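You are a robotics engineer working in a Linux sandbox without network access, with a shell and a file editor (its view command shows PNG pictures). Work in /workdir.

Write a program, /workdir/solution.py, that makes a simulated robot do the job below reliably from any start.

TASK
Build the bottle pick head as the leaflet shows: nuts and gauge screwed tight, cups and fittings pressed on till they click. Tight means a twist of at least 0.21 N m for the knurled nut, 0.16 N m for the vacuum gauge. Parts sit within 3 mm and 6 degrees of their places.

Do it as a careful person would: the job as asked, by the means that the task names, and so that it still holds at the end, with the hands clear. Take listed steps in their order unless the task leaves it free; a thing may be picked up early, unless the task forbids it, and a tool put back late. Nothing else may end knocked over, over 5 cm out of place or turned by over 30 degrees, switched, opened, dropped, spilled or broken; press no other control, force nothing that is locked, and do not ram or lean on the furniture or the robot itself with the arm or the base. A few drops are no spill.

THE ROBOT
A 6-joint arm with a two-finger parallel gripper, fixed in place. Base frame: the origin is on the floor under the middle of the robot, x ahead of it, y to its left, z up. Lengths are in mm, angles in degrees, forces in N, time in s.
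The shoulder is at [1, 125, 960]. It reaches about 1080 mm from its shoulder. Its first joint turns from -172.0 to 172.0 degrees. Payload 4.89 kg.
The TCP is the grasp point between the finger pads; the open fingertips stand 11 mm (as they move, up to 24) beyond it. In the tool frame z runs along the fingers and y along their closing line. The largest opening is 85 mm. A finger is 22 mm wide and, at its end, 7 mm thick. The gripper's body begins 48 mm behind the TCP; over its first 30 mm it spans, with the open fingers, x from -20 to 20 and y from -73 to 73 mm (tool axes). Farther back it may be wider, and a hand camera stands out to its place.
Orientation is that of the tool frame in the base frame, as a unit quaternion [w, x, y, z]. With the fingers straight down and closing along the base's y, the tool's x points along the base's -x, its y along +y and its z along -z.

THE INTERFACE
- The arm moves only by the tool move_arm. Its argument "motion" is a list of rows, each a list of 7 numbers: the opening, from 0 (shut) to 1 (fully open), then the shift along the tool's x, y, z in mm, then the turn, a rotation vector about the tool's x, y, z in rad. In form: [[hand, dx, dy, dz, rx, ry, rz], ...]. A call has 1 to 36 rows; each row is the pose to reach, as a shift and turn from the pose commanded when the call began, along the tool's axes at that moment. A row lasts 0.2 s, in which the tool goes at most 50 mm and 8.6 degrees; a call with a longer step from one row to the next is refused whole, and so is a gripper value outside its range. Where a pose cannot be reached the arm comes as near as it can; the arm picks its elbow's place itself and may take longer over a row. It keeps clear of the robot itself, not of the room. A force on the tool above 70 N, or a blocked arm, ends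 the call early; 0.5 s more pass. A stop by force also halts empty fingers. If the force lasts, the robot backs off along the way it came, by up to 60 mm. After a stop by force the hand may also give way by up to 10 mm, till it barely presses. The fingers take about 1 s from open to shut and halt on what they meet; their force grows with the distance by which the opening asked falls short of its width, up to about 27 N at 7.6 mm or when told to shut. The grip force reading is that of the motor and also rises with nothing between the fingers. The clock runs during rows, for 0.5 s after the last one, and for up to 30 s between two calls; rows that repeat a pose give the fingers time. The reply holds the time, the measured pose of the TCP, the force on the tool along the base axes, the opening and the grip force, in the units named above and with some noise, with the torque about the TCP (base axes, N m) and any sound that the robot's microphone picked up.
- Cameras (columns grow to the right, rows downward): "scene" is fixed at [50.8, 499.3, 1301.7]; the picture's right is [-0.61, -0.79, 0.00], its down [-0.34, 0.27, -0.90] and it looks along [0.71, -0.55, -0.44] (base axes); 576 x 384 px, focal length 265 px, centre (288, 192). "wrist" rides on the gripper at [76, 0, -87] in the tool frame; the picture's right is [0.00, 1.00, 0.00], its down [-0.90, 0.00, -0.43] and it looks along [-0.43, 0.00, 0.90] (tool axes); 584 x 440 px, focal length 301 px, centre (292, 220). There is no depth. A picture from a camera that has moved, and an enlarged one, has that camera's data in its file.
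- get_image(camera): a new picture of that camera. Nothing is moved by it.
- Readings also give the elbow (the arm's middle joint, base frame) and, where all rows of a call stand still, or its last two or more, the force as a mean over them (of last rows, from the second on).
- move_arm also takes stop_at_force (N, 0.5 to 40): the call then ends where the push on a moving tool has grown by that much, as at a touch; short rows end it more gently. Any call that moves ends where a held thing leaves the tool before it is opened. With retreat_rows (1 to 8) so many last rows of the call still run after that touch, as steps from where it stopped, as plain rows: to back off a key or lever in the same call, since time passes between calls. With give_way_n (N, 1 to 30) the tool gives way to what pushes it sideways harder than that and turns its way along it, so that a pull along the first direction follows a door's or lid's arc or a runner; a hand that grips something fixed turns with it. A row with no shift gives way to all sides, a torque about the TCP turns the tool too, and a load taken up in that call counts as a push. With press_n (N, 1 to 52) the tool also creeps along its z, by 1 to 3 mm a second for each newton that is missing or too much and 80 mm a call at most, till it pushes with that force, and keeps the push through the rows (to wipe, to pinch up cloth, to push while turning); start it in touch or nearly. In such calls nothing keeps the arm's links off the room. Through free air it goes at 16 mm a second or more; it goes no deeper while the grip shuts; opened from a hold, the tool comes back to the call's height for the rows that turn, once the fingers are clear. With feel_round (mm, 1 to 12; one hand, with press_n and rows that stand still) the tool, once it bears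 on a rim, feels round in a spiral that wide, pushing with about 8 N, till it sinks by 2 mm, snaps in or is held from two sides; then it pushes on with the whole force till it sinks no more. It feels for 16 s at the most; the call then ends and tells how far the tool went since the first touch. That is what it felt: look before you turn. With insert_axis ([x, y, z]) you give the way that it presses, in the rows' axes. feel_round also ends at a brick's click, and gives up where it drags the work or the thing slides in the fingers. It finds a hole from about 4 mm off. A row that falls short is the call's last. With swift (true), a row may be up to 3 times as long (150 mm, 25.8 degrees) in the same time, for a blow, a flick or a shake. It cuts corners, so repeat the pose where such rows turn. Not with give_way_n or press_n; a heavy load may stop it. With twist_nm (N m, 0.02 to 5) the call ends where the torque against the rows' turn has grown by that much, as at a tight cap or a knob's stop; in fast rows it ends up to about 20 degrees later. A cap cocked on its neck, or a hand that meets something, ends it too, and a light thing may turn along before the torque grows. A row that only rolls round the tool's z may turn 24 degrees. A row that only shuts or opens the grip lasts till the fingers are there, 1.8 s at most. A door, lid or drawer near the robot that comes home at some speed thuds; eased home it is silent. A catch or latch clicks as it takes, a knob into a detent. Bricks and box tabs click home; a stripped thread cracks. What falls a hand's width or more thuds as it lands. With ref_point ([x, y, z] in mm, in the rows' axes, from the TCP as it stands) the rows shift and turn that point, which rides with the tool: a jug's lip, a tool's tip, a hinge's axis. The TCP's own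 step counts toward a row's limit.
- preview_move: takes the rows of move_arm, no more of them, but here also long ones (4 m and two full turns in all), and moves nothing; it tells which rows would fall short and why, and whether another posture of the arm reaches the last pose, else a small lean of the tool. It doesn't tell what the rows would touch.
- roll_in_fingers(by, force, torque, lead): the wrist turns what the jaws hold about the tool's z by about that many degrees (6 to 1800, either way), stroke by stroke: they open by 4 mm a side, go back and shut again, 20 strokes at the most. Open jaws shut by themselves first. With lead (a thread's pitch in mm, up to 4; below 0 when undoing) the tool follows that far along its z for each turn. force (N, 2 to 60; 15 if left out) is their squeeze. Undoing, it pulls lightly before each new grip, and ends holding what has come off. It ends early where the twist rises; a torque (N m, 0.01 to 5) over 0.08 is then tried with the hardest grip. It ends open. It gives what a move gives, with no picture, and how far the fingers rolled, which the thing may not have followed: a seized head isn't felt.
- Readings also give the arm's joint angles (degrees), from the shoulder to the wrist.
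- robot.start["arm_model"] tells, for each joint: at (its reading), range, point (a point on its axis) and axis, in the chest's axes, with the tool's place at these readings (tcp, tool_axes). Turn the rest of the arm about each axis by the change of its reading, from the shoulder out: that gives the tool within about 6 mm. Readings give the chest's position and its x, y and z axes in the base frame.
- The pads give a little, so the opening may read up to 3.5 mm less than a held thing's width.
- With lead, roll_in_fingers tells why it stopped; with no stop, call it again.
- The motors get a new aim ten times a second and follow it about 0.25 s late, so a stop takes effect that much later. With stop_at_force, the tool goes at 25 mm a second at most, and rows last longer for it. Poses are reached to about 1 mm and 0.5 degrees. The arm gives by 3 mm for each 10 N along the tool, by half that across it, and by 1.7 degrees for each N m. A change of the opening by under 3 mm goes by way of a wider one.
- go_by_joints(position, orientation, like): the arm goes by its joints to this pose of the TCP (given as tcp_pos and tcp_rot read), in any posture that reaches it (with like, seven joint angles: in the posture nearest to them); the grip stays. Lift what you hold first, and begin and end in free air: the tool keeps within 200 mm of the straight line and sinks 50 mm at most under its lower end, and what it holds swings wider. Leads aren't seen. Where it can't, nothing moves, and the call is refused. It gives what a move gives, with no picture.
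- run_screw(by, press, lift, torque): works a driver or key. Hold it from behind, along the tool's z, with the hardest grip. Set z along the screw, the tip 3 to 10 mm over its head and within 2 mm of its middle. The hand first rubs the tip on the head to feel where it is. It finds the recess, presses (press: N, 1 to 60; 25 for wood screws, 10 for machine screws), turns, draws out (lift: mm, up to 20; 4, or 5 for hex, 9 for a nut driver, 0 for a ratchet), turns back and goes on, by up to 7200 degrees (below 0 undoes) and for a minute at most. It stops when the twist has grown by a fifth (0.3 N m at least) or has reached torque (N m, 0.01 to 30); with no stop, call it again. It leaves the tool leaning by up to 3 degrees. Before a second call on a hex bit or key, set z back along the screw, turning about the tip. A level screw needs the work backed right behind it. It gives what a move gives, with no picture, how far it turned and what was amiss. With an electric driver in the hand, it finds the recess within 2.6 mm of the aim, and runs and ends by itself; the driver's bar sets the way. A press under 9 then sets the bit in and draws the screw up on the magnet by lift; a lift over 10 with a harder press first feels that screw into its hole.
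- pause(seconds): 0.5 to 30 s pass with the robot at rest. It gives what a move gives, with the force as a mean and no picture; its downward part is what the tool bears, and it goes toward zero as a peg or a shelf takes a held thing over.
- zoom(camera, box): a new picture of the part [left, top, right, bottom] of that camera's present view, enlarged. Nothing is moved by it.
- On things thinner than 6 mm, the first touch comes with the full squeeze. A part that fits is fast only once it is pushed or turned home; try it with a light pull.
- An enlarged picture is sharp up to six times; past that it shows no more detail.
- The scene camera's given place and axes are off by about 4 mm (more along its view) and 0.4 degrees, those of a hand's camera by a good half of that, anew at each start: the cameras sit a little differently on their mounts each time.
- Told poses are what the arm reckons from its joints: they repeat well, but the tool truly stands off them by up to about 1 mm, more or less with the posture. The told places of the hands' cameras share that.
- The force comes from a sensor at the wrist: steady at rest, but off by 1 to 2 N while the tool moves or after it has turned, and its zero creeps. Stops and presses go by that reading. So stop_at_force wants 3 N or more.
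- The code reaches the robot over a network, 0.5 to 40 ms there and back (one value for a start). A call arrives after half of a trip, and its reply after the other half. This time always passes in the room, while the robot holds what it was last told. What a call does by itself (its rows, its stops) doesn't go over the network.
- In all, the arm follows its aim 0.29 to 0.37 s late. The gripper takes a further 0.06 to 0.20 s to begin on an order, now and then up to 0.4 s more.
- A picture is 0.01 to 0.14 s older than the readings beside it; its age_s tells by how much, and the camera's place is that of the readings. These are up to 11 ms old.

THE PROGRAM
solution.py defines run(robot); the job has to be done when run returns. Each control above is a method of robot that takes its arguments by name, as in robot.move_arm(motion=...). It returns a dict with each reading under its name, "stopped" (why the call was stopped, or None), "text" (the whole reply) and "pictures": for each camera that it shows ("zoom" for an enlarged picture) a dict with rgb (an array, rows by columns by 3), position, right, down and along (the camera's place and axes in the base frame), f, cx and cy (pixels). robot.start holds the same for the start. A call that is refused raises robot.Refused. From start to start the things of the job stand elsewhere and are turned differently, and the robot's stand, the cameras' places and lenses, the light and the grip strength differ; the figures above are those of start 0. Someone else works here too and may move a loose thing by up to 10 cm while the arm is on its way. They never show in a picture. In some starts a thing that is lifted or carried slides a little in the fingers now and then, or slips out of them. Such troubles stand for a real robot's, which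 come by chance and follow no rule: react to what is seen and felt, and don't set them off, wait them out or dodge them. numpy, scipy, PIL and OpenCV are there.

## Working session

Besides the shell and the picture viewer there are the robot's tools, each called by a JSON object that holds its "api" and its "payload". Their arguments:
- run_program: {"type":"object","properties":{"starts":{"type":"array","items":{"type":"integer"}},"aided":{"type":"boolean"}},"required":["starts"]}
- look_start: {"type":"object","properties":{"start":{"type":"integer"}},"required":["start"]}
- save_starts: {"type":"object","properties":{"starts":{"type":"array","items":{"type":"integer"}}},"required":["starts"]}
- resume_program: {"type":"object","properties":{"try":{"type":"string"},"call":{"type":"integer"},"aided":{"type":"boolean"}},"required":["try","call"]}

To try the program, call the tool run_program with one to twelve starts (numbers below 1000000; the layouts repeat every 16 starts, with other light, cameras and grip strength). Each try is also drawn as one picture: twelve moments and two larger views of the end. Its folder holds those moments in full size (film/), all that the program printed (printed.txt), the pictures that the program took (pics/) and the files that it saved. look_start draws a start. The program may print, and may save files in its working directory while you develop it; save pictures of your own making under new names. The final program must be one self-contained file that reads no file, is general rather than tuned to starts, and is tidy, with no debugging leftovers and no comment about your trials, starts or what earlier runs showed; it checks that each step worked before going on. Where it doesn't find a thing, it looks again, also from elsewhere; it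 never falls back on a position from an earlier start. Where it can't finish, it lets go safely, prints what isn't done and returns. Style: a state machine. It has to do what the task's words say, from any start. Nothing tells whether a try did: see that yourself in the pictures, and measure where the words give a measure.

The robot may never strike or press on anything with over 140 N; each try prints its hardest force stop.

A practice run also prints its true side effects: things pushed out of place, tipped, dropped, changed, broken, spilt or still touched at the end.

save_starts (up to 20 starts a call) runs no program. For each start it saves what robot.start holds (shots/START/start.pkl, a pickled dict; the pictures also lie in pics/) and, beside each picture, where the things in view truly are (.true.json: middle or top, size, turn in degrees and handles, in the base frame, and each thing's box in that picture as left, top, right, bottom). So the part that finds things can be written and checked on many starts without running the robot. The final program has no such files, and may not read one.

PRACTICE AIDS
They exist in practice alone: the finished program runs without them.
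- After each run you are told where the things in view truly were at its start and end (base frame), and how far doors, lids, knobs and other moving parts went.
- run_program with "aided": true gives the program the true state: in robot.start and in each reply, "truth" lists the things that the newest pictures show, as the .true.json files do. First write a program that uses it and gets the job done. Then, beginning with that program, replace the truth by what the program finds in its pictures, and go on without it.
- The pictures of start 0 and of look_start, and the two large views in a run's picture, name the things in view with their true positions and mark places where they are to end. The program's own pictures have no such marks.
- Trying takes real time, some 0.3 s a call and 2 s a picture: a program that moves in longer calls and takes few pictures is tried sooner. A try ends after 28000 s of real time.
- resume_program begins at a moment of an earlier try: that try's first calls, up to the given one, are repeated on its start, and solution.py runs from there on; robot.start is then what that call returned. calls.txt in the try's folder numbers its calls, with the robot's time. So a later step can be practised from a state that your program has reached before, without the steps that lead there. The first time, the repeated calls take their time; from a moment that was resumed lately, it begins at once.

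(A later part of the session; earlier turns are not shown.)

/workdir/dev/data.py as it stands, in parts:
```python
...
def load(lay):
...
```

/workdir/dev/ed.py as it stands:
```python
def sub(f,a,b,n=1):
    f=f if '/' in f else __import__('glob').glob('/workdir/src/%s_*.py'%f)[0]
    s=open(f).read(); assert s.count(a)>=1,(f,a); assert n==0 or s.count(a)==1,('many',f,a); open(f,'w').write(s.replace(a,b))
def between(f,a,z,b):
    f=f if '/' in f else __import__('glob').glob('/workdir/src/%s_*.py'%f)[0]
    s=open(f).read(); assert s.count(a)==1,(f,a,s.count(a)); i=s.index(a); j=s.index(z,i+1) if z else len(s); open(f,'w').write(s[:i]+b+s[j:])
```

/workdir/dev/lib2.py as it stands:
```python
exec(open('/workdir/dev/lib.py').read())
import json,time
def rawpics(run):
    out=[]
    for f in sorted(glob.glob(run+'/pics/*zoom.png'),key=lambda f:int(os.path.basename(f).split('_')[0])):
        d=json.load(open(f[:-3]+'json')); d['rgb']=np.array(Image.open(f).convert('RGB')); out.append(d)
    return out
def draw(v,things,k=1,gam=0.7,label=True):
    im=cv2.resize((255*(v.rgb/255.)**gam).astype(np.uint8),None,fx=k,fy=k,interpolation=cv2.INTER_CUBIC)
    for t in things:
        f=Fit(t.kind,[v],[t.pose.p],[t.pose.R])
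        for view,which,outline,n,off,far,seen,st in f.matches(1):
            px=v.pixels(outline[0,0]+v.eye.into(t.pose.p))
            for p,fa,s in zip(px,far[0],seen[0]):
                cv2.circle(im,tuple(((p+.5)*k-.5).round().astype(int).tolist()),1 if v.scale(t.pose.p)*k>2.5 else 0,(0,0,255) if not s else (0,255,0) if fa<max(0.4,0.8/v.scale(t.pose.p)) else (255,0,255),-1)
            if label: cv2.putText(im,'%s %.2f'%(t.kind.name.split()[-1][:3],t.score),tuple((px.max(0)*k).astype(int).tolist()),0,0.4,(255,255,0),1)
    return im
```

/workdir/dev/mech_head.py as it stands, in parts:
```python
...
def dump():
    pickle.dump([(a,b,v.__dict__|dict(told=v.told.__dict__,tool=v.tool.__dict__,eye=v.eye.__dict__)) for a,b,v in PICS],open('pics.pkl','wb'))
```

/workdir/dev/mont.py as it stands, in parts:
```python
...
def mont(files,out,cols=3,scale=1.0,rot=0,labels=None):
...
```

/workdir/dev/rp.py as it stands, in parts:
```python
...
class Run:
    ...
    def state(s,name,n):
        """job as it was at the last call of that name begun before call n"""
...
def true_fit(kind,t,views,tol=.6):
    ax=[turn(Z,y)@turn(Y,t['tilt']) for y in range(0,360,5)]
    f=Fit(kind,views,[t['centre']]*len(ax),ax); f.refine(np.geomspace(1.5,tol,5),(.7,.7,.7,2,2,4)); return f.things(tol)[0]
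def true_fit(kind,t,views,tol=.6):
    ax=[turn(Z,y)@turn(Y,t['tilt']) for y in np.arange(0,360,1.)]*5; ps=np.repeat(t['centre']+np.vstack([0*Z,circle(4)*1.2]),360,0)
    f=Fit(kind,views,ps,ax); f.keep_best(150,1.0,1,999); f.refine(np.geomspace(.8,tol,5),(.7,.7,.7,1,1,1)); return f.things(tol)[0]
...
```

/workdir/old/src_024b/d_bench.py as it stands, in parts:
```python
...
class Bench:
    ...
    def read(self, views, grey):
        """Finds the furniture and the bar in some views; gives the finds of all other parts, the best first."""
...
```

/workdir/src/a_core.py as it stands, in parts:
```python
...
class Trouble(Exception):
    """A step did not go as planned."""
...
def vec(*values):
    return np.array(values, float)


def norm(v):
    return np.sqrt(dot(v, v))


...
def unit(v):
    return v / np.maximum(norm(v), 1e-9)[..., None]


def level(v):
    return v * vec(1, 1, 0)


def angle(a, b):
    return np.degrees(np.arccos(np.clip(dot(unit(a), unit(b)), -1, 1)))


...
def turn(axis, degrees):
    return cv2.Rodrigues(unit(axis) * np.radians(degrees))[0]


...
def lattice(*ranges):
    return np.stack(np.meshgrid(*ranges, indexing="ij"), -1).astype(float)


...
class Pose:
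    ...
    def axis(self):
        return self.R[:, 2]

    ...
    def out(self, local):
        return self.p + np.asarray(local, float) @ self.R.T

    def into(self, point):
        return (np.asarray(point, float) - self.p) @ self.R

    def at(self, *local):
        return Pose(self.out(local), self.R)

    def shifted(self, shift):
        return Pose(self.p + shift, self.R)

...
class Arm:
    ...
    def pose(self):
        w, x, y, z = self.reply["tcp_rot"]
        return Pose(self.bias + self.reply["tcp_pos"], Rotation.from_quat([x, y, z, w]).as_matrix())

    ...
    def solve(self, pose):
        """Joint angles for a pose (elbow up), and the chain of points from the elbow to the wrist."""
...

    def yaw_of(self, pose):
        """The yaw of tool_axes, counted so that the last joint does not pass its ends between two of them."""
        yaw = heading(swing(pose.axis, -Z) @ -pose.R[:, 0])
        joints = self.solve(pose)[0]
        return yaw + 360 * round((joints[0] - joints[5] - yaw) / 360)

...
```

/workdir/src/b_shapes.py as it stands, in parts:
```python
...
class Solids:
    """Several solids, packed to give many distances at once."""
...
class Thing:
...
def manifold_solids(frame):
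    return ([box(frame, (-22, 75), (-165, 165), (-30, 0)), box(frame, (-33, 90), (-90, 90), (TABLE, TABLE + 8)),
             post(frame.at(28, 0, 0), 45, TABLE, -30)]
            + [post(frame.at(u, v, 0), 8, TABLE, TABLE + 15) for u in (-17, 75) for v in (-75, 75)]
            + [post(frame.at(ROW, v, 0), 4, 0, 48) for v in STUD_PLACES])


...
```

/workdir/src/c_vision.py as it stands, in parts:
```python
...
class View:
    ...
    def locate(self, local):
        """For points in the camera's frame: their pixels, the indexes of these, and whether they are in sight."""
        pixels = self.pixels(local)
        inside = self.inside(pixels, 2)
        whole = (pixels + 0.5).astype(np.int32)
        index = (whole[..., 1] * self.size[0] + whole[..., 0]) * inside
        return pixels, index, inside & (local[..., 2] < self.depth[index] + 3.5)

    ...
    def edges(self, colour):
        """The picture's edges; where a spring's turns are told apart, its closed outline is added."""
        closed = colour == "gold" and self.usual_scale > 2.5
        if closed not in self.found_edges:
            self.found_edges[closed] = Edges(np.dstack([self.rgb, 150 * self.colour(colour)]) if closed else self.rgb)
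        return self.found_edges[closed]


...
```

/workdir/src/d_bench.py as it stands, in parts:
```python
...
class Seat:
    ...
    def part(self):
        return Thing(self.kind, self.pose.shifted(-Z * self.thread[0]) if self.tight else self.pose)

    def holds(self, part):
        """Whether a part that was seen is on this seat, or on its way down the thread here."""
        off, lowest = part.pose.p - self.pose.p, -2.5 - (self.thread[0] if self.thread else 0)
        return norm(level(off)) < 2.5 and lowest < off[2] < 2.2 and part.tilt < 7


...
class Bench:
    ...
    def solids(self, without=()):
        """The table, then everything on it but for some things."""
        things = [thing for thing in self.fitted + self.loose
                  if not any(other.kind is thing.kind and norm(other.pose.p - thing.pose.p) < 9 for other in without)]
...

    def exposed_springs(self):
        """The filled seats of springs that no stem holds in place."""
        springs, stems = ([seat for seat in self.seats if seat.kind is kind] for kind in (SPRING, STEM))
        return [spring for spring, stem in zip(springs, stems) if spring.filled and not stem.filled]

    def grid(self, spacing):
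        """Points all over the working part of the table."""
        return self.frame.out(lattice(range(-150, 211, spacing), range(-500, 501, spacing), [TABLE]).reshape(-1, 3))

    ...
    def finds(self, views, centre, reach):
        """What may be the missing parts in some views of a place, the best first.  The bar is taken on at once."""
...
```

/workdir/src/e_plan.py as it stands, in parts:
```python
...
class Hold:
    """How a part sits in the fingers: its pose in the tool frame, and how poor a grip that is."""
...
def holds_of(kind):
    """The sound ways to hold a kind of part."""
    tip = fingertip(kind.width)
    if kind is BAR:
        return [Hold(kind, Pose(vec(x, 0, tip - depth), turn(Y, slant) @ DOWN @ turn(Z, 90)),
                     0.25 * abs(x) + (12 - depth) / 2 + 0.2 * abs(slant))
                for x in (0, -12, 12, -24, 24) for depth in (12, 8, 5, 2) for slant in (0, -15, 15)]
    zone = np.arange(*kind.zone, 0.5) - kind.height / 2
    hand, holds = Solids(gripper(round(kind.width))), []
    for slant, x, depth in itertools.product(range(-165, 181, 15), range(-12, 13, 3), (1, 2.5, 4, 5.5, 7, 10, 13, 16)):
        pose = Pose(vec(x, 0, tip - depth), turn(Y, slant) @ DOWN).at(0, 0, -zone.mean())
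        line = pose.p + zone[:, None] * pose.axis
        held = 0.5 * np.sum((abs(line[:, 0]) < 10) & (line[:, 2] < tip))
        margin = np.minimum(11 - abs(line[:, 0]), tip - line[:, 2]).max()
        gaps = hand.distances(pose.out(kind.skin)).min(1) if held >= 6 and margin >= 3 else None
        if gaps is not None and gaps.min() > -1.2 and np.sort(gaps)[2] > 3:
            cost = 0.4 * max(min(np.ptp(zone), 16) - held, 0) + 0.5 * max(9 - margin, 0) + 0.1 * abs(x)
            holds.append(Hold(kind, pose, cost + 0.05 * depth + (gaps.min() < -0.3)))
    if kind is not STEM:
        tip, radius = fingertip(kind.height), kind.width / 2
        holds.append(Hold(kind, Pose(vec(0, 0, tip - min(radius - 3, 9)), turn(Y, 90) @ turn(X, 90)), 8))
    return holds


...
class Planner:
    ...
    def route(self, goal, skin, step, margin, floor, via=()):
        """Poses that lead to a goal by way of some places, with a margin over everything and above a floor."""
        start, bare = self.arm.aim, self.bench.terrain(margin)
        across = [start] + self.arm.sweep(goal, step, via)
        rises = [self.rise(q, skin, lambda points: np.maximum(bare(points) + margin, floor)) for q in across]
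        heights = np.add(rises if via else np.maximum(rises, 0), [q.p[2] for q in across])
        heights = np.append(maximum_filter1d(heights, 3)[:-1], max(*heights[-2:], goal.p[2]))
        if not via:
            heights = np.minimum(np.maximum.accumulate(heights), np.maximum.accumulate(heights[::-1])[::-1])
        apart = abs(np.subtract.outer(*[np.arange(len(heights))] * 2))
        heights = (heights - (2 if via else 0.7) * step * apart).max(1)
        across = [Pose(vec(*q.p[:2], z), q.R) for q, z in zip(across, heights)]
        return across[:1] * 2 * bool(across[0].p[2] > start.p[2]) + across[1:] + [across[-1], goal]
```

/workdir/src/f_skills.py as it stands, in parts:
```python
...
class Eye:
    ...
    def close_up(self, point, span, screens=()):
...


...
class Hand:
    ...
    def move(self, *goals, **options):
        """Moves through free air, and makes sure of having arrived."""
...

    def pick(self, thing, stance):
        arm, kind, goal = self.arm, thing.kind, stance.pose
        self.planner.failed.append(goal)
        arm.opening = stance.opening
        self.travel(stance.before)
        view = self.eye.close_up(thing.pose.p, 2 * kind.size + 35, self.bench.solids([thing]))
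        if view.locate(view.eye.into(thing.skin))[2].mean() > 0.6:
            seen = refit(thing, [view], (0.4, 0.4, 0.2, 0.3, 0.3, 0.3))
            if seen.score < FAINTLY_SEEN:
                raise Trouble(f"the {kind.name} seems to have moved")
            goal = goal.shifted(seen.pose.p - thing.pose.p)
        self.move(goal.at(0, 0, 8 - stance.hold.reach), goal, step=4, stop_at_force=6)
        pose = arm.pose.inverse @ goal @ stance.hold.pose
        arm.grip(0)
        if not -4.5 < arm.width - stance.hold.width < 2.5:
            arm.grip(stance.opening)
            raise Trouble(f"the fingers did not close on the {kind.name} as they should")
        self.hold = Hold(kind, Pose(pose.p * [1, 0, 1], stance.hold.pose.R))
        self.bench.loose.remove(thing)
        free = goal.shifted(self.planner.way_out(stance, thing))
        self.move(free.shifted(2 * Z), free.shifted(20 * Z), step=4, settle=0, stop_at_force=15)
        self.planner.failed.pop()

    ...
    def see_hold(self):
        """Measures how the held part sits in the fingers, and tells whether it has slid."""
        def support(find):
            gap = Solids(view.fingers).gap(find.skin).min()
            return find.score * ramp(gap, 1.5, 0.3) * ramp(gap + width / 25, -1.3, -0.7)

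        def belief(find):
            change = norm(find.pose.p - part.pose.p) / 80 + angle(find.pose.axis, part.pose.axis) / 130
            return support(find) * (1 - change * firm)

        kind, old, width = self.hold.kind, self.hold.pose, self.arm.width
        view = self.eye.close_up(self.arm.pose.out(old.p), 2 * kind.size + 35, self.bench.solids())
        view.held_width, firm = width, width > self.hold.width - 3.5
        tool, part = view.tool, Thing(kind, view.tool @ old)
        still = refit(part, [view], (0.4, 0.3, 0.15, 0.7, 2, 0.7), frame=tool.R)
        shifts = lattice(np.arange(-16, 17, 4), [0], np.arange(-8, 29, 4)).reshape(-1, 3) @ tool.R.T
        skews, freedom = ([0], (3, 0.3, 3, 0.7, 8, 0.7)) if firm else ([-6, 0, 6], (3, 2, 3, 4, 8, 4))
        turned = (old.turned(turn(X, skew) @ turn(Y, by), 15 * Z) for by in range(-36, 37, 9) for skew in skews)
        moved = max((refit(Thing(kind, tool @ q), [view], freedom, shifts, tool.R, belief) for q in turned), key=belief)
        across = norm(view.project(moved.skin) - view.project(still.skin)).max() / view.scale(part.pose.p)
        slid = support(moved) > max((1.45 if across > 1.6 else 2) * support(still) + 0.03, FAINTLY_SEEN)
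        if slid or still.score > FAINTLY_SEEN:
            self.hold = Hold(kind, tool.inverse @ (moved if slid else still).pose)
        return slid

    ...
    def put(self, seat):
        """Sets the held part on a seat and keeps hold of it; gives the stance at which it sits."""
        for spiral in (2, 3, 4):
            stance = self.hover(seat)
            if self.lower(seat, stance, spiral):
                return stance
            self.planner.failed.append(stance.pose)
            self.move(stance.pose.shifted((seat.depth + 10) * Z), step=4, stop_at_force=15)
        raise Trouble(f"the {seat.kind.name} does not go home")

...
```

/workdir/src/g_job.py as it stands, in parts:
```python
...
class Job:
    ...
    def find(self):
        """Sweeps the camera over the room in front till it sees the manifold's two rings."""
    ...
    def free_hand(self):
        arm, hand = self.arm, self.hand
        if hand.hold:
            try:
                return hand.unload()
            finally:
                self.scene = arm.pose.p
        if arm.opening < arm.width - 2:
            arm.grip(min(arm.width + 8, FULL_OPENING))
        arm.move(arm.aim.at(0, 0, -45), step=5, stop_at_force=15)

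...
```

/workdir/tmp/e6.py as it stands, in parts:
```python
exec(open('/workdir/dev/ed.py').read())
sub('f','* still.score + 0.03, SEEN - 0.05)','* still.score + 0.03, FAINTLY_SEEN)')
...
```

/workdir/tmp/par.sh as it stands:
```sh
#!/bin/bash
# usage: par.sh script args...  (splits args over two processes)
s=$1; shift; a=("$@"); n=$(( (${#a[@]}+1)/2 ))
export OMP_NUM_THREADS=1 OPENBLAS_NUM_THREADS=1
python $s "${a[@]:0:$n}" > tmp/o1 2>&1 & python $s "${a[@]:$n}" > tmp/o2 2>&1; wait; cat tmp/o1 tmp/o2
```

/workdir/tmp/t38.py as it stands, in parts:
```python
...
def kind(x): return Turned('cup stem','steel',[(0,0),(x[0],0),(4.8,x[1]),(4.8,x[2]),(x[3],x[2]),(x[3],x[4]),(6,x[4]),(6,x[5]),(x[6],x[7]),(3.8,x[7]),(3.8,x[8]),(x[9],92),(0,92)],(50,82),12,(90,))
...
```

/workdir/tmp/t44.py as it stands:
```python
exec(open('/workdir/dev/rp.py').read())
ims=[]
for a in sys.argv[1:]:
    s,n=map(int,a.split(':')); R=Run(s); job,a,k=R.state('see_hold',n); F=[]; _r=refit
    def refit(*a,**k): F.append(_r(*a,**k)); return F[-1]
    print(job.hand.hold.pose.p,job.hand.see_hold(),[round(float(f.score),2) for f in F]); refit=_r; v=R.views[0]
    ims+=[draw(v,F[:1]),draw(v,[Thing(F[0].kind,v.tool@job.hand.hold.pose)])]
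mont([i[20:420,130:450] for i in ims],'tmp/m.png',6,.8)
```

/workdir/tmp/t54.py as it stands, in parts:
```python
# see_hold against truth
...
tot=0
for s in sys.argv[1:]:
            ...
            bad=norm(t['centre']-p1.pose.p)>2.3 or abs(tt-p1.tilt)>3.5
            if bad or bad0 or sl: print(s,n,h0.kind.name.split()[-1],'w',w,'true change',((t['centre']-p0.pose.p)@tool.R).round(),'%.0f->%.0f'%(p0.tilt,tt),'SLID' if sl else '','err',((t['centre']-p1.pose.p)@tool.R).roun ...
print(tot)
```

View /workdir/tmp/m.png

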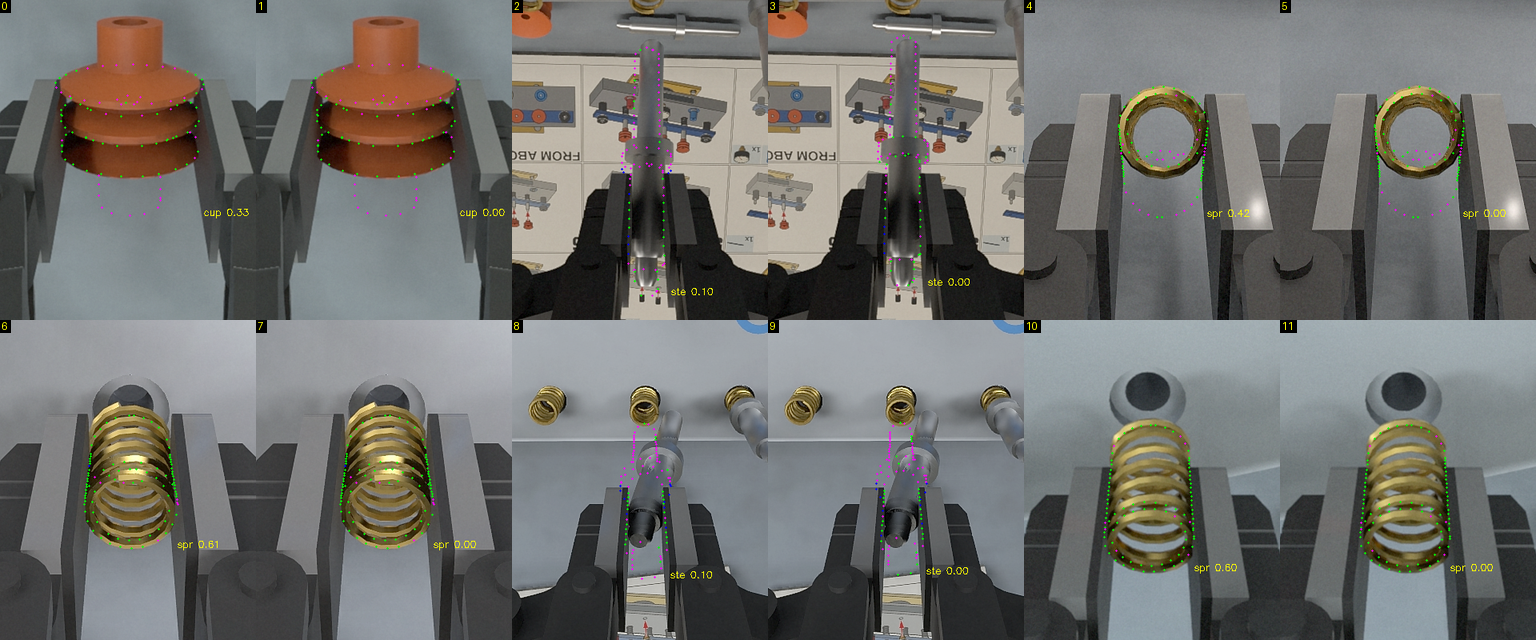

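```bash
cd /workdir && cp -r src old/src_0930 && cat > tmp/e1.py <<'E'
exec(open('/workdir/dev/ed.py').read())
# routes stay within reach
sub('a','''    def yaw_of(self, pose):''','''    def drawn_in(self, pose):
        """A pose brought toward the robot as far as it takes for the elbow to stay bent."""
        poses = (pose.shifted(by * unit(level(self.base - pose.p))) for by in range(0, 150, 10))
        return next((q for q in poses if self.solve(q)[0][2] > 10), pose)

    def yaw_of(self, pose):''')
sub('e','across = [Pose(vec(*q.p[:2], z), q.R) for q, z in zip(across, heights)]','across = [self.arm.drawn_in(Pose(vec(*q.p[:2], z), q.R)) for q, z in zip(across, heights)]')
sub('g','arm.move(arm.aim.at(0, 0, -45), step=5, stop_at_force=15)','arm.move(arm.drawn_in(arm.aim.at(0, 0, -45)), step=5, stop_at_force=15)')
sub('d','-2.5 - (self.thread[0] if self.thread else 0)','-4.5 - (self.thread[0] if self.thread else 0)')
sub('b','box(frame, (-33, 90), (-90, 90), (TABLE, TABLE + 8))','box(frame, (-33, 90), (-90, 90), (TABLE - 8, TABLE + 8))')
# deeper holds
sub('e','''            cost = 0.4 * max(min(np.ptp(zone), 16) - held, 0) + 0.5 * max(9 - margin, 0) + 0.1 * abs(x)
            holds.append(Hold(kind, pose, cost + 0.05 * depth + (gaps.min() < -0.3)))''',
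'''            cost = np.maximum(np.minimum(np.ptp(zone), (16, 28)) - held, 0) @ (0.3, 0.12) + 0.5 * max(9 - margin, 0)
            holds.append(Hold(kind, pose, cost + 0.1 * abs(x) + 0.05 * depth + (gaps.min() < -0.3)))''')
# skews
between('f','        shifts = lattice(np.arange(-16, 17, 4), [0]','        across = norm(view','''        shifts, finds = lattice(np.arange(-16, 17, 4), [0], np.arange(-12, 29, 4)).reshape(-1, 3) @ tool.R.T, []
        for by, skew in itertools.product(range(-36, 37, 9), (0, -8, 8)):
            turned = Thing(kind, tool @ old.turned(turn(X, skew) @ turn(Y, by), 20 * Z))
            freedom = (3, 0.3, 3, 0.7, 8, 0.7) if firm and not skew else (3, 2, 3, 4, 8, 4)
            finds.append(refit(turned, [view], freedom, shifts, tool.R, belief))
        moved = max(finds, key=belief)
''')
# glance
between('f','''        view = self.eye.close_up(thing.pose.p, 2 * kind.size + 35, self.bench.solids([thing]))''','        self.move(goal.at(0, 0, 8 - stance','''        goal = goal.shifted(self.glance(thing))
''')
sub('f','''    def pick(self, thing, stance):''','''    def glance(self, thing):
        """Makes sure from where the hand is that a thing is still there; gives how far off it is seen."""
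        screens = self.bench.solids([thing]) + (self.hold.kind.solids(self.arm.pose @ self.hold.pose) if self.hold else [])
        view = self.eye.close_up(thing.pose.p, 2 * thing.kind.size + 35, screens)
        if view.locate(view.eye.into(thing.skin))[2].mean() < 0.6:
            return np.zeros(3)
        seen = refit(thing, [view], (0.4, 0.4, 0.2, 0.3, 0.3, 0.3))
        if seen.score < FAINTLY_SEEN:
            raise Trouble(f"the {thing.kind.name} seems to have moved")
        return seen.pose.p - thing.pose.p

    def pick(self, thing, stance):''')
E
python tmp/e1.py; cat > tmp/t55.py <<'E'
# spring glance from the hover pictures
exec(open('/workdir/dev/rp.py').read())
for s in sys.argv[1:]:
    R=Run(s); o=[]
    for nm,n,_ in R.snaps:
        if nm=='Hand.see_hold':
            job,a,k=R.state(nm,n); h=job.hand.hold
            if h.kind is not STEM or job.goal is not job.seat: continue
            sp=min(job.bench.exposed_springs(),key=lambda q:norm(q.pose.p-job.seat.pose.p)).part
            if norm(level(job.arm.pose.out(h.pose.p)-sp.pose.p))>10: continue
            v=job.eye.close_up(sp.pose.p,60,job.bench.solids([sp])+STEM.solids(job.arm.pose@h.pose))
            o.append('%d:%.1f/%.2f'%(n,v.locate(v.eye.into(sp.skin))[2].mean(),refit(sp,[v],(0.4, 0.4, 0.2, 0.3, 0.3, 0.3)).score))
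    print(s,*o)
E
tmp/par.sh tmp/t55.py 112 113 117 118 121 123 126 85; python tmp/t44.py 126:336 126:345 126:351 85:322 85:326 105:625
```

```text
112 257:0.9/0.34 277:0.9/0.40 296:0.9/0.48 316:0.9/0.52
113 460:0.9/0.24 567:0.9/0.47 587:0.9/0.51
117 222:0.9/0.49 241:0.9/0.53 260:0.9/0.32
118 213:0.9/0.28 233:0.9/0.41 285:0.4/0.27 306:1.0/0.35
121 344:0.4/0.25 363:0.9/0.43 383:0.9/0.46 404:1.0/0.46
123 272:0.9/0.28 341:0.4/0.14 390:0.9/0.28
126 317:0.9/0.51 336:0.9/0.53 338:0.9/0.55 345:0.9/0.10 351:0.9/0.21 358:1.0/0.03 385:0.9/0.16 392:0.9/0.19 398:0.9/0.05 400:0.9/0.03 406:1.0/0.11 433:0.9/0.10 440:0.9/0.10 442:0.9/0.09 449:0.9/0.07 455:0.9/0.14 482:0.9/0.17 490:0.9/0.10 492:0.9/0.15 499:0.9/0.20 501:0.8/0.15 507:1.0/0.12 534:0.8/0.13 541:0.8/0.21 547:0.8/0.17 554:0.9/0.14 770:0.9/0.40 822:0.9/0.43 843:0.9/0.49
85 277:0.9/0.49 322:0.9/0.48 326:1.0/0.34 490:0.9/0.24 511:0.9/0.33 513:0.9/0.35 535:0.9/0.51
[ 0.07 -0.   43.12] True [0.1, 0.22, 0.17, 0.2, 0.23, 0.2, 0.16, 0.2, 0.23, 0.17, 0.19, 0.24, 0.13, 0.19, 0.3, 0.17, 0.27, 0.26, 0.22, 0.22, 0.23, 0.16, 0.26, 0.19, 0.2, 0.25, 0.17, 0.17]
[ 0.97  0.   43.14] True [0.11, 0.21, 0.28, 0.26, 0.21, 0.27, 0.17, 0.19, 0.28, 0.14, 0.17, 0.23, 0.17, 0.18, 0.51, 0.17, 0.21, 0.47, 0.17, 0.21, 0.24, 0.18, 0.2, 0.24, 0.18, 0.21, 0.15, 0.16]
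[ 0.97  0.   43.14] True [0.16, 0.2, 0.25, 0.21, 0.21, 0.24, 0.19, 0.23, 0.23, 0.16, 0.19, 0.24, 0.18, 0.19, 0.33, 0.15, 0.18, 0.5, 0.15, 0.26, 0.32, 0.2, 0.24, 0.23, 0.18, 0.23, 0.19, 0.12]
[ 0.36  0.   42.93] True [0.05, 0.26, 0.15, 0.23, 0.24, 0.27, 0.22, 0.23, 0.27, 0.15, 0.26, 0.23, 0.11, 0.25, 0.22, 0.17, 0.25, 0.19, 0.16, 0.22, 0.16, 0.13, 0.24, 0.16, 0.1, 0.23, 0.15, 0.13]
[ 0.36  0.   42.93] True [0.14, 0.29, 0.28, 0.24, 0.23, 0.32, 0.19, 0.24, 0.19, 0.14, 0.25, 0.26, 0.13, 0.23, 0.25, 0.16, 0.26, 0.2, 0.2, 0.22, 0.16, 0.12, 0.23, 0.15, 0.15, 0.22, 0.12, 0.11]
[ 7.72 -0.   35.93] True [0.1, 0.2, 0.19, 0.2, 0.2, 0.17, 0.21, 0.2, 0.16, 0.21, 0.21, 0.22, 0.21, 0.24, 0.36, 0.19, 0.23, 0.26, 0.22, 0.23, 0.29, 0.23, 0.23, 0.23, 0.23, 0.22, 0.22, 0.24]
```

View /workdir/tmp/m.png

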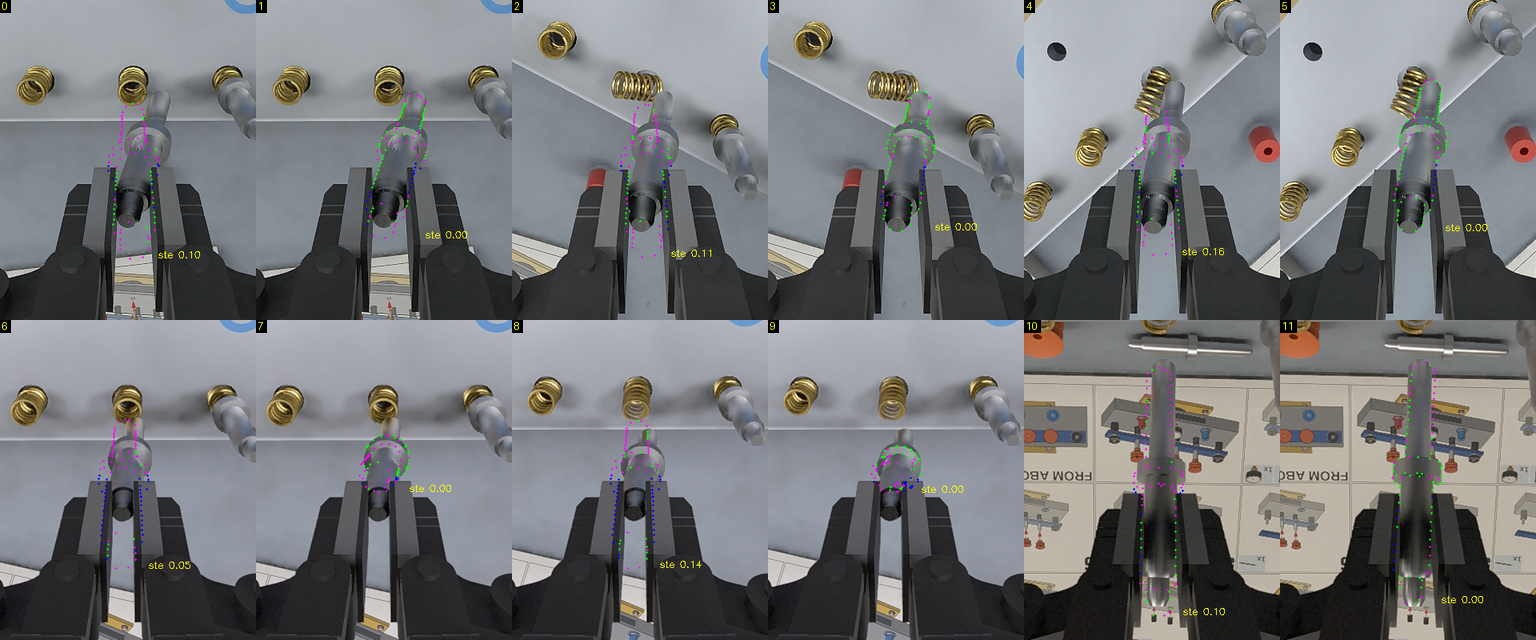

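```bash
cd /workdir && cat > tmp/e2.py <<'E'
exec(open('/workdir/dev/ed.py').read())
between('f','''        screens = self.bench.solids([thing]) + (self.hold''','        if view.locate(view.eye.into(thing.skin))','''        view = self.eye.close_up(thing.pose.p, 2 * thing.kind.size + 35, self.bench.solids([thing]))
''')
between('f','            change = norm(find.pose.p - part.pose.p) / 80','        kind, old, width =','''            shift, swung = norm(find.pose.p - part.pose.p), angle(find.pose.axis, part.pose.axis)
            return support(find) * (1 - firm * shift / 80 - swung / 130)

        def best_near(find, shifts):
            square = firm and abs(find.pose.axis @ tool.R[:, 1] - old.axis[1]) < 0.05
            freedom = (3, 0.3, 3, 0.7, 8, 0.7) if square else (3, 2, 3, 4, 8, 4)
            return refit(find, [view], freedom, shifts.reshape(-1, 3) @ tool.R.T, tool.R, belief)

''')
between('f','        shifts, finds = lattice(np.arange(-16, 17, 4), [0]','        across = norm(view','''        turns = [turn(X, skew) @ turn(Y, by) for by in range(-36, 37, 9) for skew in (0, -7, 7)]
        wide, fine = lattice(range(-16, 17, 4), [0], range(-12, 29, 4)), lattice(range(-3, 4), (-1, 0, 1), range(-4, 5, 2))
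        finds = [best_near(Thing(kind, tool @ old.turned(rotation, 20 * Z)), wide) for rotation in turns]
        moved = max((best_near(find, fine) for find in sorted(finds, key=belief)[-8:]), key=belief)
''')
sub('f','''            self.move(stance.pose.shifted((seat.depth + 10) * Z), step=4, stop_at_force=15)
''','''            self.move(stance.pose.shifted((seat.depth + CARRY_HEIGHT) * Z), step=4, stop_at_force=15)
            for spring in self.bench.exposed_springs(seat.pose.p, 5):
                self.glance(spring.part)
''')
between('d','    def exposed_springs(self):','    def grid(','''    def exposed_springs(self, place, reach):
        """The filled seats near a place of springs that no stem holds."""
        springs, stems = ([seat for seat in self.seats if seat.kind is kind] for kind in (SPRING, STEM))
        return [spring for spring, stem in zip(springs, stems)
                if spring.filled and not stem.filled and norm(level(spring.pose.p - place)) < reach]

''')
E
python tmp/e2.py; sed -i 's/if bad or bad0 or sl: print/if sl or norm(t["centre"]-p1.pose.p)>4.5 or abs(tt-p1.tilt)>6: print/' tmp/t54.py;  sed -i "s/        if nm=='Hand.see_hold':/        if nm=='Hand.see_hold' and not (s=='85' and 340<n<460):/" tmp/t54.py; time ALL=1 tmp/par.sh tmp/t54.py 85 90 91 103 105 112 113 117 118 121 123 126
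```

```text
85 322 stem w 7.6 true change [-3.  2. 20.] 0->6 SLID err [-1. -1.  0.] 1 
85 326 stem w 7.6 true change [-7.  2. 20.] 0->10 SLID err [-2. -1.  2.] 1 <<<
85 328 stem w 7.6 true change [-11.  -0.  19.] 0->16 SLID err [ 3.  1. -2.] 3 <<<
85 330 stem w 7.6 true change [-6.  0.  5.] 0->8 SLID err [ 0. -1.  1.] 0 
85 339 stem w 7.6 true change [-9.  0.  2.] 0->7 SLID err [ 2.  0. -8.] 2 <<<
85 511 stem w 12.0 true change [ 1. -1. -0.] 0->1 SLID err [-2. -1.  2.] -0 <<<
85 792 cup w 31.9 true change [-5. -1.  0.] 1->18 SLID err [-1. -1.  1.] -0 
85 892 cup w 31.9 true change [-0. -1. -4.] 0->1 SLID err [-1. -1.  1.] -0 
90 719 cup w 32.1 true change [1. 0. 1.] 0->2 SLID err [-0.  0.  2.] -0 
91 733 cup w 32.5 true change [14.  2.  4.] 88->94  err [14.  1.  4.] -7 <<<
103 138 sleeve w 18.4 true change [ 10.  -0. -11.] 0->2 SLID err [ 1. -0. -2.] -1 <<<
103 612 stem w 11.5 true change [ 1. -1.  2.] 0->1 SLID err [ 0. -1.  1.] -0 
105 625 stem w 12.0 true change [3. 1. 1.] 0->2 SLID err [ 1.  0. -1.] -0 
105 627 stem w 12.0 true change [-5.  2.  9.] 0->2 SLID err [ 0.  1. -0.] 0 
105 633 stem w 12.0 true change [-6.  2. 10.] 0->1 SLID err [-0.  1.  0.] 0 
112 542 bar w 27.5 true change [ 1. -1. -4.] 0->7 SLID err [ 0. -1.  1.] 1 
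111
113 400 spring w 15.6 true change [2. 1. 2.] 0->24  err [2. 1. 2.] -23 <<<
118 285 stem w 11.6 true change [ 1.  0. -2.] 0->1 SLID err [ 0.  0. -2.] 0 <<<
121 327 stem w 12.0 true change [1. 1. 0.] 90->90 SLID err [0. 0. 1.] -4 <<<
126 336 stem w 12.0 true change [-0.  7. 12.] 0->10 SLID err [10.  7. 22.] -1 <<<
126 338 stem w 12.0 true change [-0.  7. 13.] 0->10 SLID err [-4.  2.  7.] -1 <<<
126 345 stem w 12.0 true change [-1.  5. 11.] 0->7 SLID err [-2.  1.  2.] -0 <<<
126 351 stem w 12.0 true change [ 3.  5. 12.] 0->9 SLID err [-1.  2.  1.] -0 
126 358 stem w 11.6 true change [14.  0.  8.] 0->26 SLID err [ 0.  1. -1.] -0 
126 398 stem w 11.6 true change [ 1. -1.  0.] 0->9 SLID err [-1. -1. -3.] -0 <<<
126 406 stem w 11.6 true change [-3.  0. -4.] 0->5 SLID err [-3. -1.  1.] 1 <<<
126 440 stem w 11.6 true change [ 1. -1. -0.] 0->5 SLID err [-1. -1.  1.] -0 
126 455 stem w 11.6 true change [-3. -1.  2.] 0->5 SLID err [-1. -0.  2.] 0 
126 490 stem w 11.6 true change [-2. -1. -0.] 0->7 SLID err [ 0. -1.  0.] 0 
126 499 stem w 11.6 true change [-3.  1.  0.] 0->4 SLID err [-1.  1.  1.] 0 
126 507 stem w 11.6 true change [-1.  1.  3.] 0->7 SLID err [-2.  1.  2.] -1 <<<
126 541 stem w 11.6 true change [-2.  1. -2.] 0->3 SLID err [ 1.  1. -3.] 0 <<<
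126 554 stem w 11.6 true change [ 2.  1. -1.] 0->8 SLID err [-2.  1. -0.] -1 
126 640 spring w 15.3 true change [ 1. -1.  0.] 90->60 SLID err [-1. -1.  0.] -0 
97
real	2m43.039s
user	4m54.540s
sys	0m2.026s
```

```bash
cd /workdir && cat > tmp/t56.py <<'E'
exec(open('/workdir/dev/rp.py').read())
R=Run(126); ims=[]
for n in (336,338):
    job,a,k=R.state('see_hold',n); job.hand.see_hold(); v=R.views[0]; f=Thing(STEM,v.tool@job.hand.hold.pose); f=refit(f,[v],(.2,.2,.2,.2,.2,.2))
    t=[t for t in R.rec[n][2]['truth'] if 'stem' in t['name'] and t['tilt']][0]; g=true_fit(STEM,t,[v],.25); g=refit(g,[v],(1,1,1,1,1,1),lattice([-1,0,1],[-1,0,1],[-1,0,1]).reshape(-1,3))
    for q in (f,g): print(round(q.score,2),v.tool.into(q.pose.p),q.pose.axis@v.tool.R,Solids(v.fingers).gap(q.skin).min()); ims.append(draw(v,[q],2)[200:700,440:740])
    e=v.edges('steel'); im=cv2.resize(v.rgb,None,fx=2,fy=2)
    for p,s in zip(e.points[1:],e.strength[1:]): im[int(np.clip(p[1]*2+1,0,879)),int(np.clip(p[0]*2+1,0,1167))]=(255*s,255*(1-s),0)
    ims.append(im[200:700,440:740])
mont(ims,'tmp/m.png',6,.85)
E
python tmp/t56.py
```

```text
0.31 [-9.65  0.11 33.14] [-0.15  0.01 -0.99] 0.17461395
0.37 [ 1.27  5.7  54.33] [ 0.07 -0.15 -0.99] -0.44085693
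0.4 [ 4.19  5.47 48.92] [ 0.03 -0.15 -0.99] -0.98122406
0.56 [ 1.71  5.8  54.77] [-0.01 -0.17 -0.99] -0.18740845
```

View /workdir/tmp/m.png

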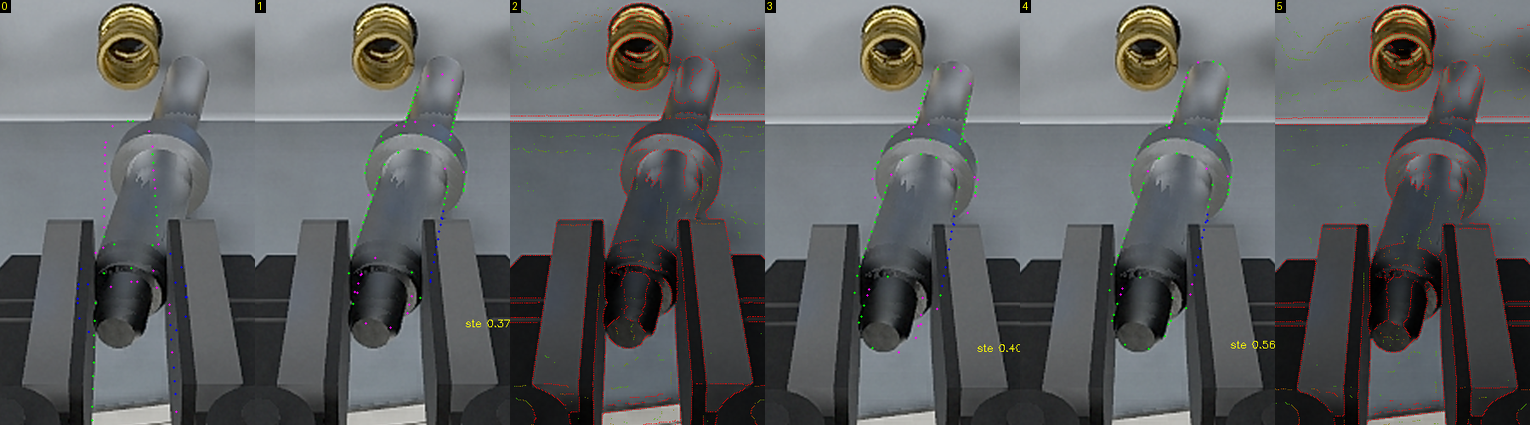

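```bash
cd /workdir && cat > tmp/t57.py <<'E'
# see_hold with displaced priors: t57.py runs...
exec(open('/workdir/dev/rp.py').read())
import collections
st=collections.defaultdict(list); t0=time.time()
for s in sys.argv[1:]:
    R=Run(s); log=open(R.dir+'/log.txt').read().split('\n'); seen=collections.Counter()
    for nm,n,_ in R.snaps:
        if nm=='Hand.see_hold':
            job,a,k=R.state(nm,n); h0=job.hand.hold; K=h0.kind
            i=next(i for i,l in enumerate(log) if ' #%d '%(n+1) in l and 'hold slid' in l)
            if 'slid=True' in log[i] or 'PLAN' not in log[i-1] or not any('lower True' in l for l in log[i:i+4]) or K is BAR: continue
            seen[K]+=1
            if seen[K]>2 and h0.slant<10: continue
            rng=np.random.default_rng(n); a=rng.uniform(-110,110); d=rng.uniform(6,15)*vec(np.sin(np.radians(a)),0,np.cos(np.radians(a)))
            errs=[]
            for disp in (1,0):
                job,a,k=R.state(nm,n)
                job.hand.hold=Hold(K,h0.pose.turned(turn(Y,disp*rng.uniform(-10,10)),20*Z).shifted(-d*disp))
                sl=job.hand.see_hold(); h=job.hand.hold.pose
                e=h0.pose.into(h.out(-K.height/2*Z*np.sign(h.axis@h0.pose.axis)))+K.height/2*Z
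                errs.append((norm(e[:2]),abs(e[2]),min(angle(h.axis,h0.pose.axis),angle(-h.axis,h0.pose.axis)),sl))
            st[K.name.split()[-1]].append(errs)
            if os.environ.get('V') and (errs[0][0]>2 or errs[1][0]>2): print(s,n,K.name,d.round(),np.round(errs,1).tolist())
pickle.dump(dict(st),open('tmp/t57_%s.pkl'%sys.argv[1],'wb')); print('%.0fs'%(time.time()-t0))
E
cat > tmp/b57.sh <<'E'
rm -f tmp/t57_*.pkl; tmp/par.sh tmp/t57.py 65 66 70 72 79 90 91 93
python - <<'F'
import pickle,glob,numpy as np
D={}
for f in glob.glob('tmp/t57_*.pkl'):
    for k,v in pickle.load(open(f,'rb')).items(): D.setdefault(k,[]).extend(v)
for k,v in D.items():
    v=np.array(v,float); print('%8s n=%2d'%(k,len(v)),*['| lat>1.5:%2d lat>3:%2d ax>2.5:%2d ang>6:%2d slid:%2d'%((e[:,0]>1.5).sum(),(e[:,0]>3).sum(),(e[:,1]>2.5).sum(),(e[:,2]>6).sum(),e[:,3].sum()) for e in (v[:,0],v[:,1])])
F
E
SRC=/workdir/old/src_0930 bash tmp/b57.sh; bash tmp/b57.sh
```

```text
56s
65s
  sleeve n=16 | lat>1.5: 0 lat>3: 0 ax>2.5: 0 ang>6: 0 slid:16 | lat>1.5: 0 lat>3: 0 ax>2.5: 0 ang>6: 0 slid: 0
  spring n=20 | lat>1.5:11 lat>3: 4 ax>2.5: 5 ang>6: 6 slid:18 | lat>1.5: 1 lat>3: 1 ax>2.5: 1 ang>6: 1 slid: 1
    stem n=18 | lat>1.5: 0 lat>3: 0 ax>2.5: 4 ang>6: 0 slid:18 | lat>1.5: 0 lat>3: 0 ax>2.5: 0 ang>6: 0 slid: 0
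     nut n=17 | lat>1.5: 0 lat>3: 0 ax>2.5: 0 ang>6: 0 slid:17 | lat>1.5: 0 lat>3: 0 ax>2.5: 0 ang>6: 0 slid: 0
     cup n=31 | lat>1.5: 1 lat>3: 0 ax>2.5: 0 ang>6: 0 slid:31 | lat>1.5: 0 lat>3: 0 ax>2.5: 0 ang>6: 0 slid: 1
 fitting n=18 | lat>1.5: 3 lat>3: 2 ax>2.5: 1 ang>6: 0 slid:17 | lat>1.5: 0 lat>3: 0 ax>2.5: 0 ang>6: 0 slid: 0
   gauge n= 9 | lat>1.5: 1 lat>3: 0 ax>2.5: 0 ang>6: 0 slid: 9 | lat>1.5: 0 lat>3: 0 ax>2.5: 0 ang>6: 0 slid: 0
163s
183s
  sleeve n=16 | lat>1.5: 0 lat>3: 0 ax>2.5: 0 ang>6: 0 slid:16 | lat>1.5: 0 lat>3: 0 ax>2.5: 0 ang>6: 0 slid: 0
  spring n=20 | lat>1.5:16 lat>3: 6 ax>2.5:11 ang>6: 7 slid:18 | lat>1.5: 1 lat>3: 1 ax>2.5: 1 ang>6: 1 slid: 1
    stem n=18 | lat>1.5: 1 lat>3: 0 ax>2.5: 3 ang>6: 0 slid:18 | lat>1.5: 0 lat>3: 0 ax>2.5: 0 ang>6: 0 slid: 0
     nut n=17 | lat>1.5: 0 lat>3: 0 ax>2.5: 0 ang>6: 0 slid:17 | lat>1.5: 0 lat>3: 0 ax>2.5: 0 ang>6: 0 slid: 0
     cup n=31 | lat>1.5: 2 lat>3: 0 ax>2.5: 1 ang>6: 0 slid:31 | lat>1.5: 0 lat>3: 0 ax>2.5: 0 ang>6: 0 slid: 3
 fitting n=18 | lat>1.5: 2 lat>3: 0 ax>2.5: 0 ang>6: 0 slid:18 | lat>1.5: 0 lat>3: 0 ax>2.5: 0 ang>6: 0 slid: 0
   gauge n= 9 | lat>1.5: 1 lat>3: 0 ax>2.5: 0 ang>6: 0 slid: 9 | lat>1.5: 0 lat>3: 0 ax>2.5: 0 ang>6: 0 slid: 0
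```

```bash
cd /workdir && python - <<'E'
s=open('tmp/t57.py').read()
s=s.replace("or K is BAR: continue","or K is BAR or os.environ.get('K','') not in K.name: continue")
s=s.replace("                errs.append(","                if disp and norm(e[:2])>2: v=R.views[0]; ims.append([draw(v,[refit(Thing(K,v.tool@q),[v],(.3,.3,.3,.5,.5,.5))])[30:410,150:470] for q in (h0.pose,h)])\n                errs.append(").replace("t0=time.time()\n","t0=time.time(); ims=[]\n",1)
s+="if ims and os.environ.get('K'): mont(sum(ims[:6],[]),'tmp/m.png',6,.8)\n"
open('tmp/t57.py','w').write(s)
E
K=spring V=1 python tmp/t57.py 65 66 70 72 79 90
```

```text
66 108 coil spring [11.  0.  2.] [[2.3, 3.5, 0.7, 1.0], [0.3, 0.0, 0.3, 0.0]]
66 131 coil spring [ 6.  0. 10.] [[6.9, 3.8, 9.5, 1.0], [6.2, 3.3, 9.9, 1.0]]
70 114 coil spring [6. 0. 5.] [[4.8, 3.0, 9.4, 1.0], [0.2, 0.0, 0.6, 0.0]]
72 109 coil spring [ 2.  0. 13.] [[3.2, 3.4, 3.2, 1.0], [0.1, 0.2, 0.3, 0.0]]
72 141 coil spring [12.  0.  9.] [[2.4, 1.2, 5.2, 1.0], [0.0, 0.0, 0.2, 0.0]]
79 123 coil spring [4. 0. 5.] [[4.9, 2.4, 4.9, 1.0], [0.1, 0.0, 0.2, 0.0]]
79 309 coil spring [-6.  0.  3.] [[6.5, 5.5, 8.9, 0.0], [0.2, 0.0, 0.2, 0.0]]
90 242 coil spring [-14.   0.  -0.] [[2.5, 2.1, 1.7, 1.0], [0.1, 0.1, 0.3, 0.0]]
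90 261 coil spring [-6.  0.  9.] [[11.9, 2.9, 6.5, 1.0], [0.2, 0.0, 0.2, 0.0]]
47s
```

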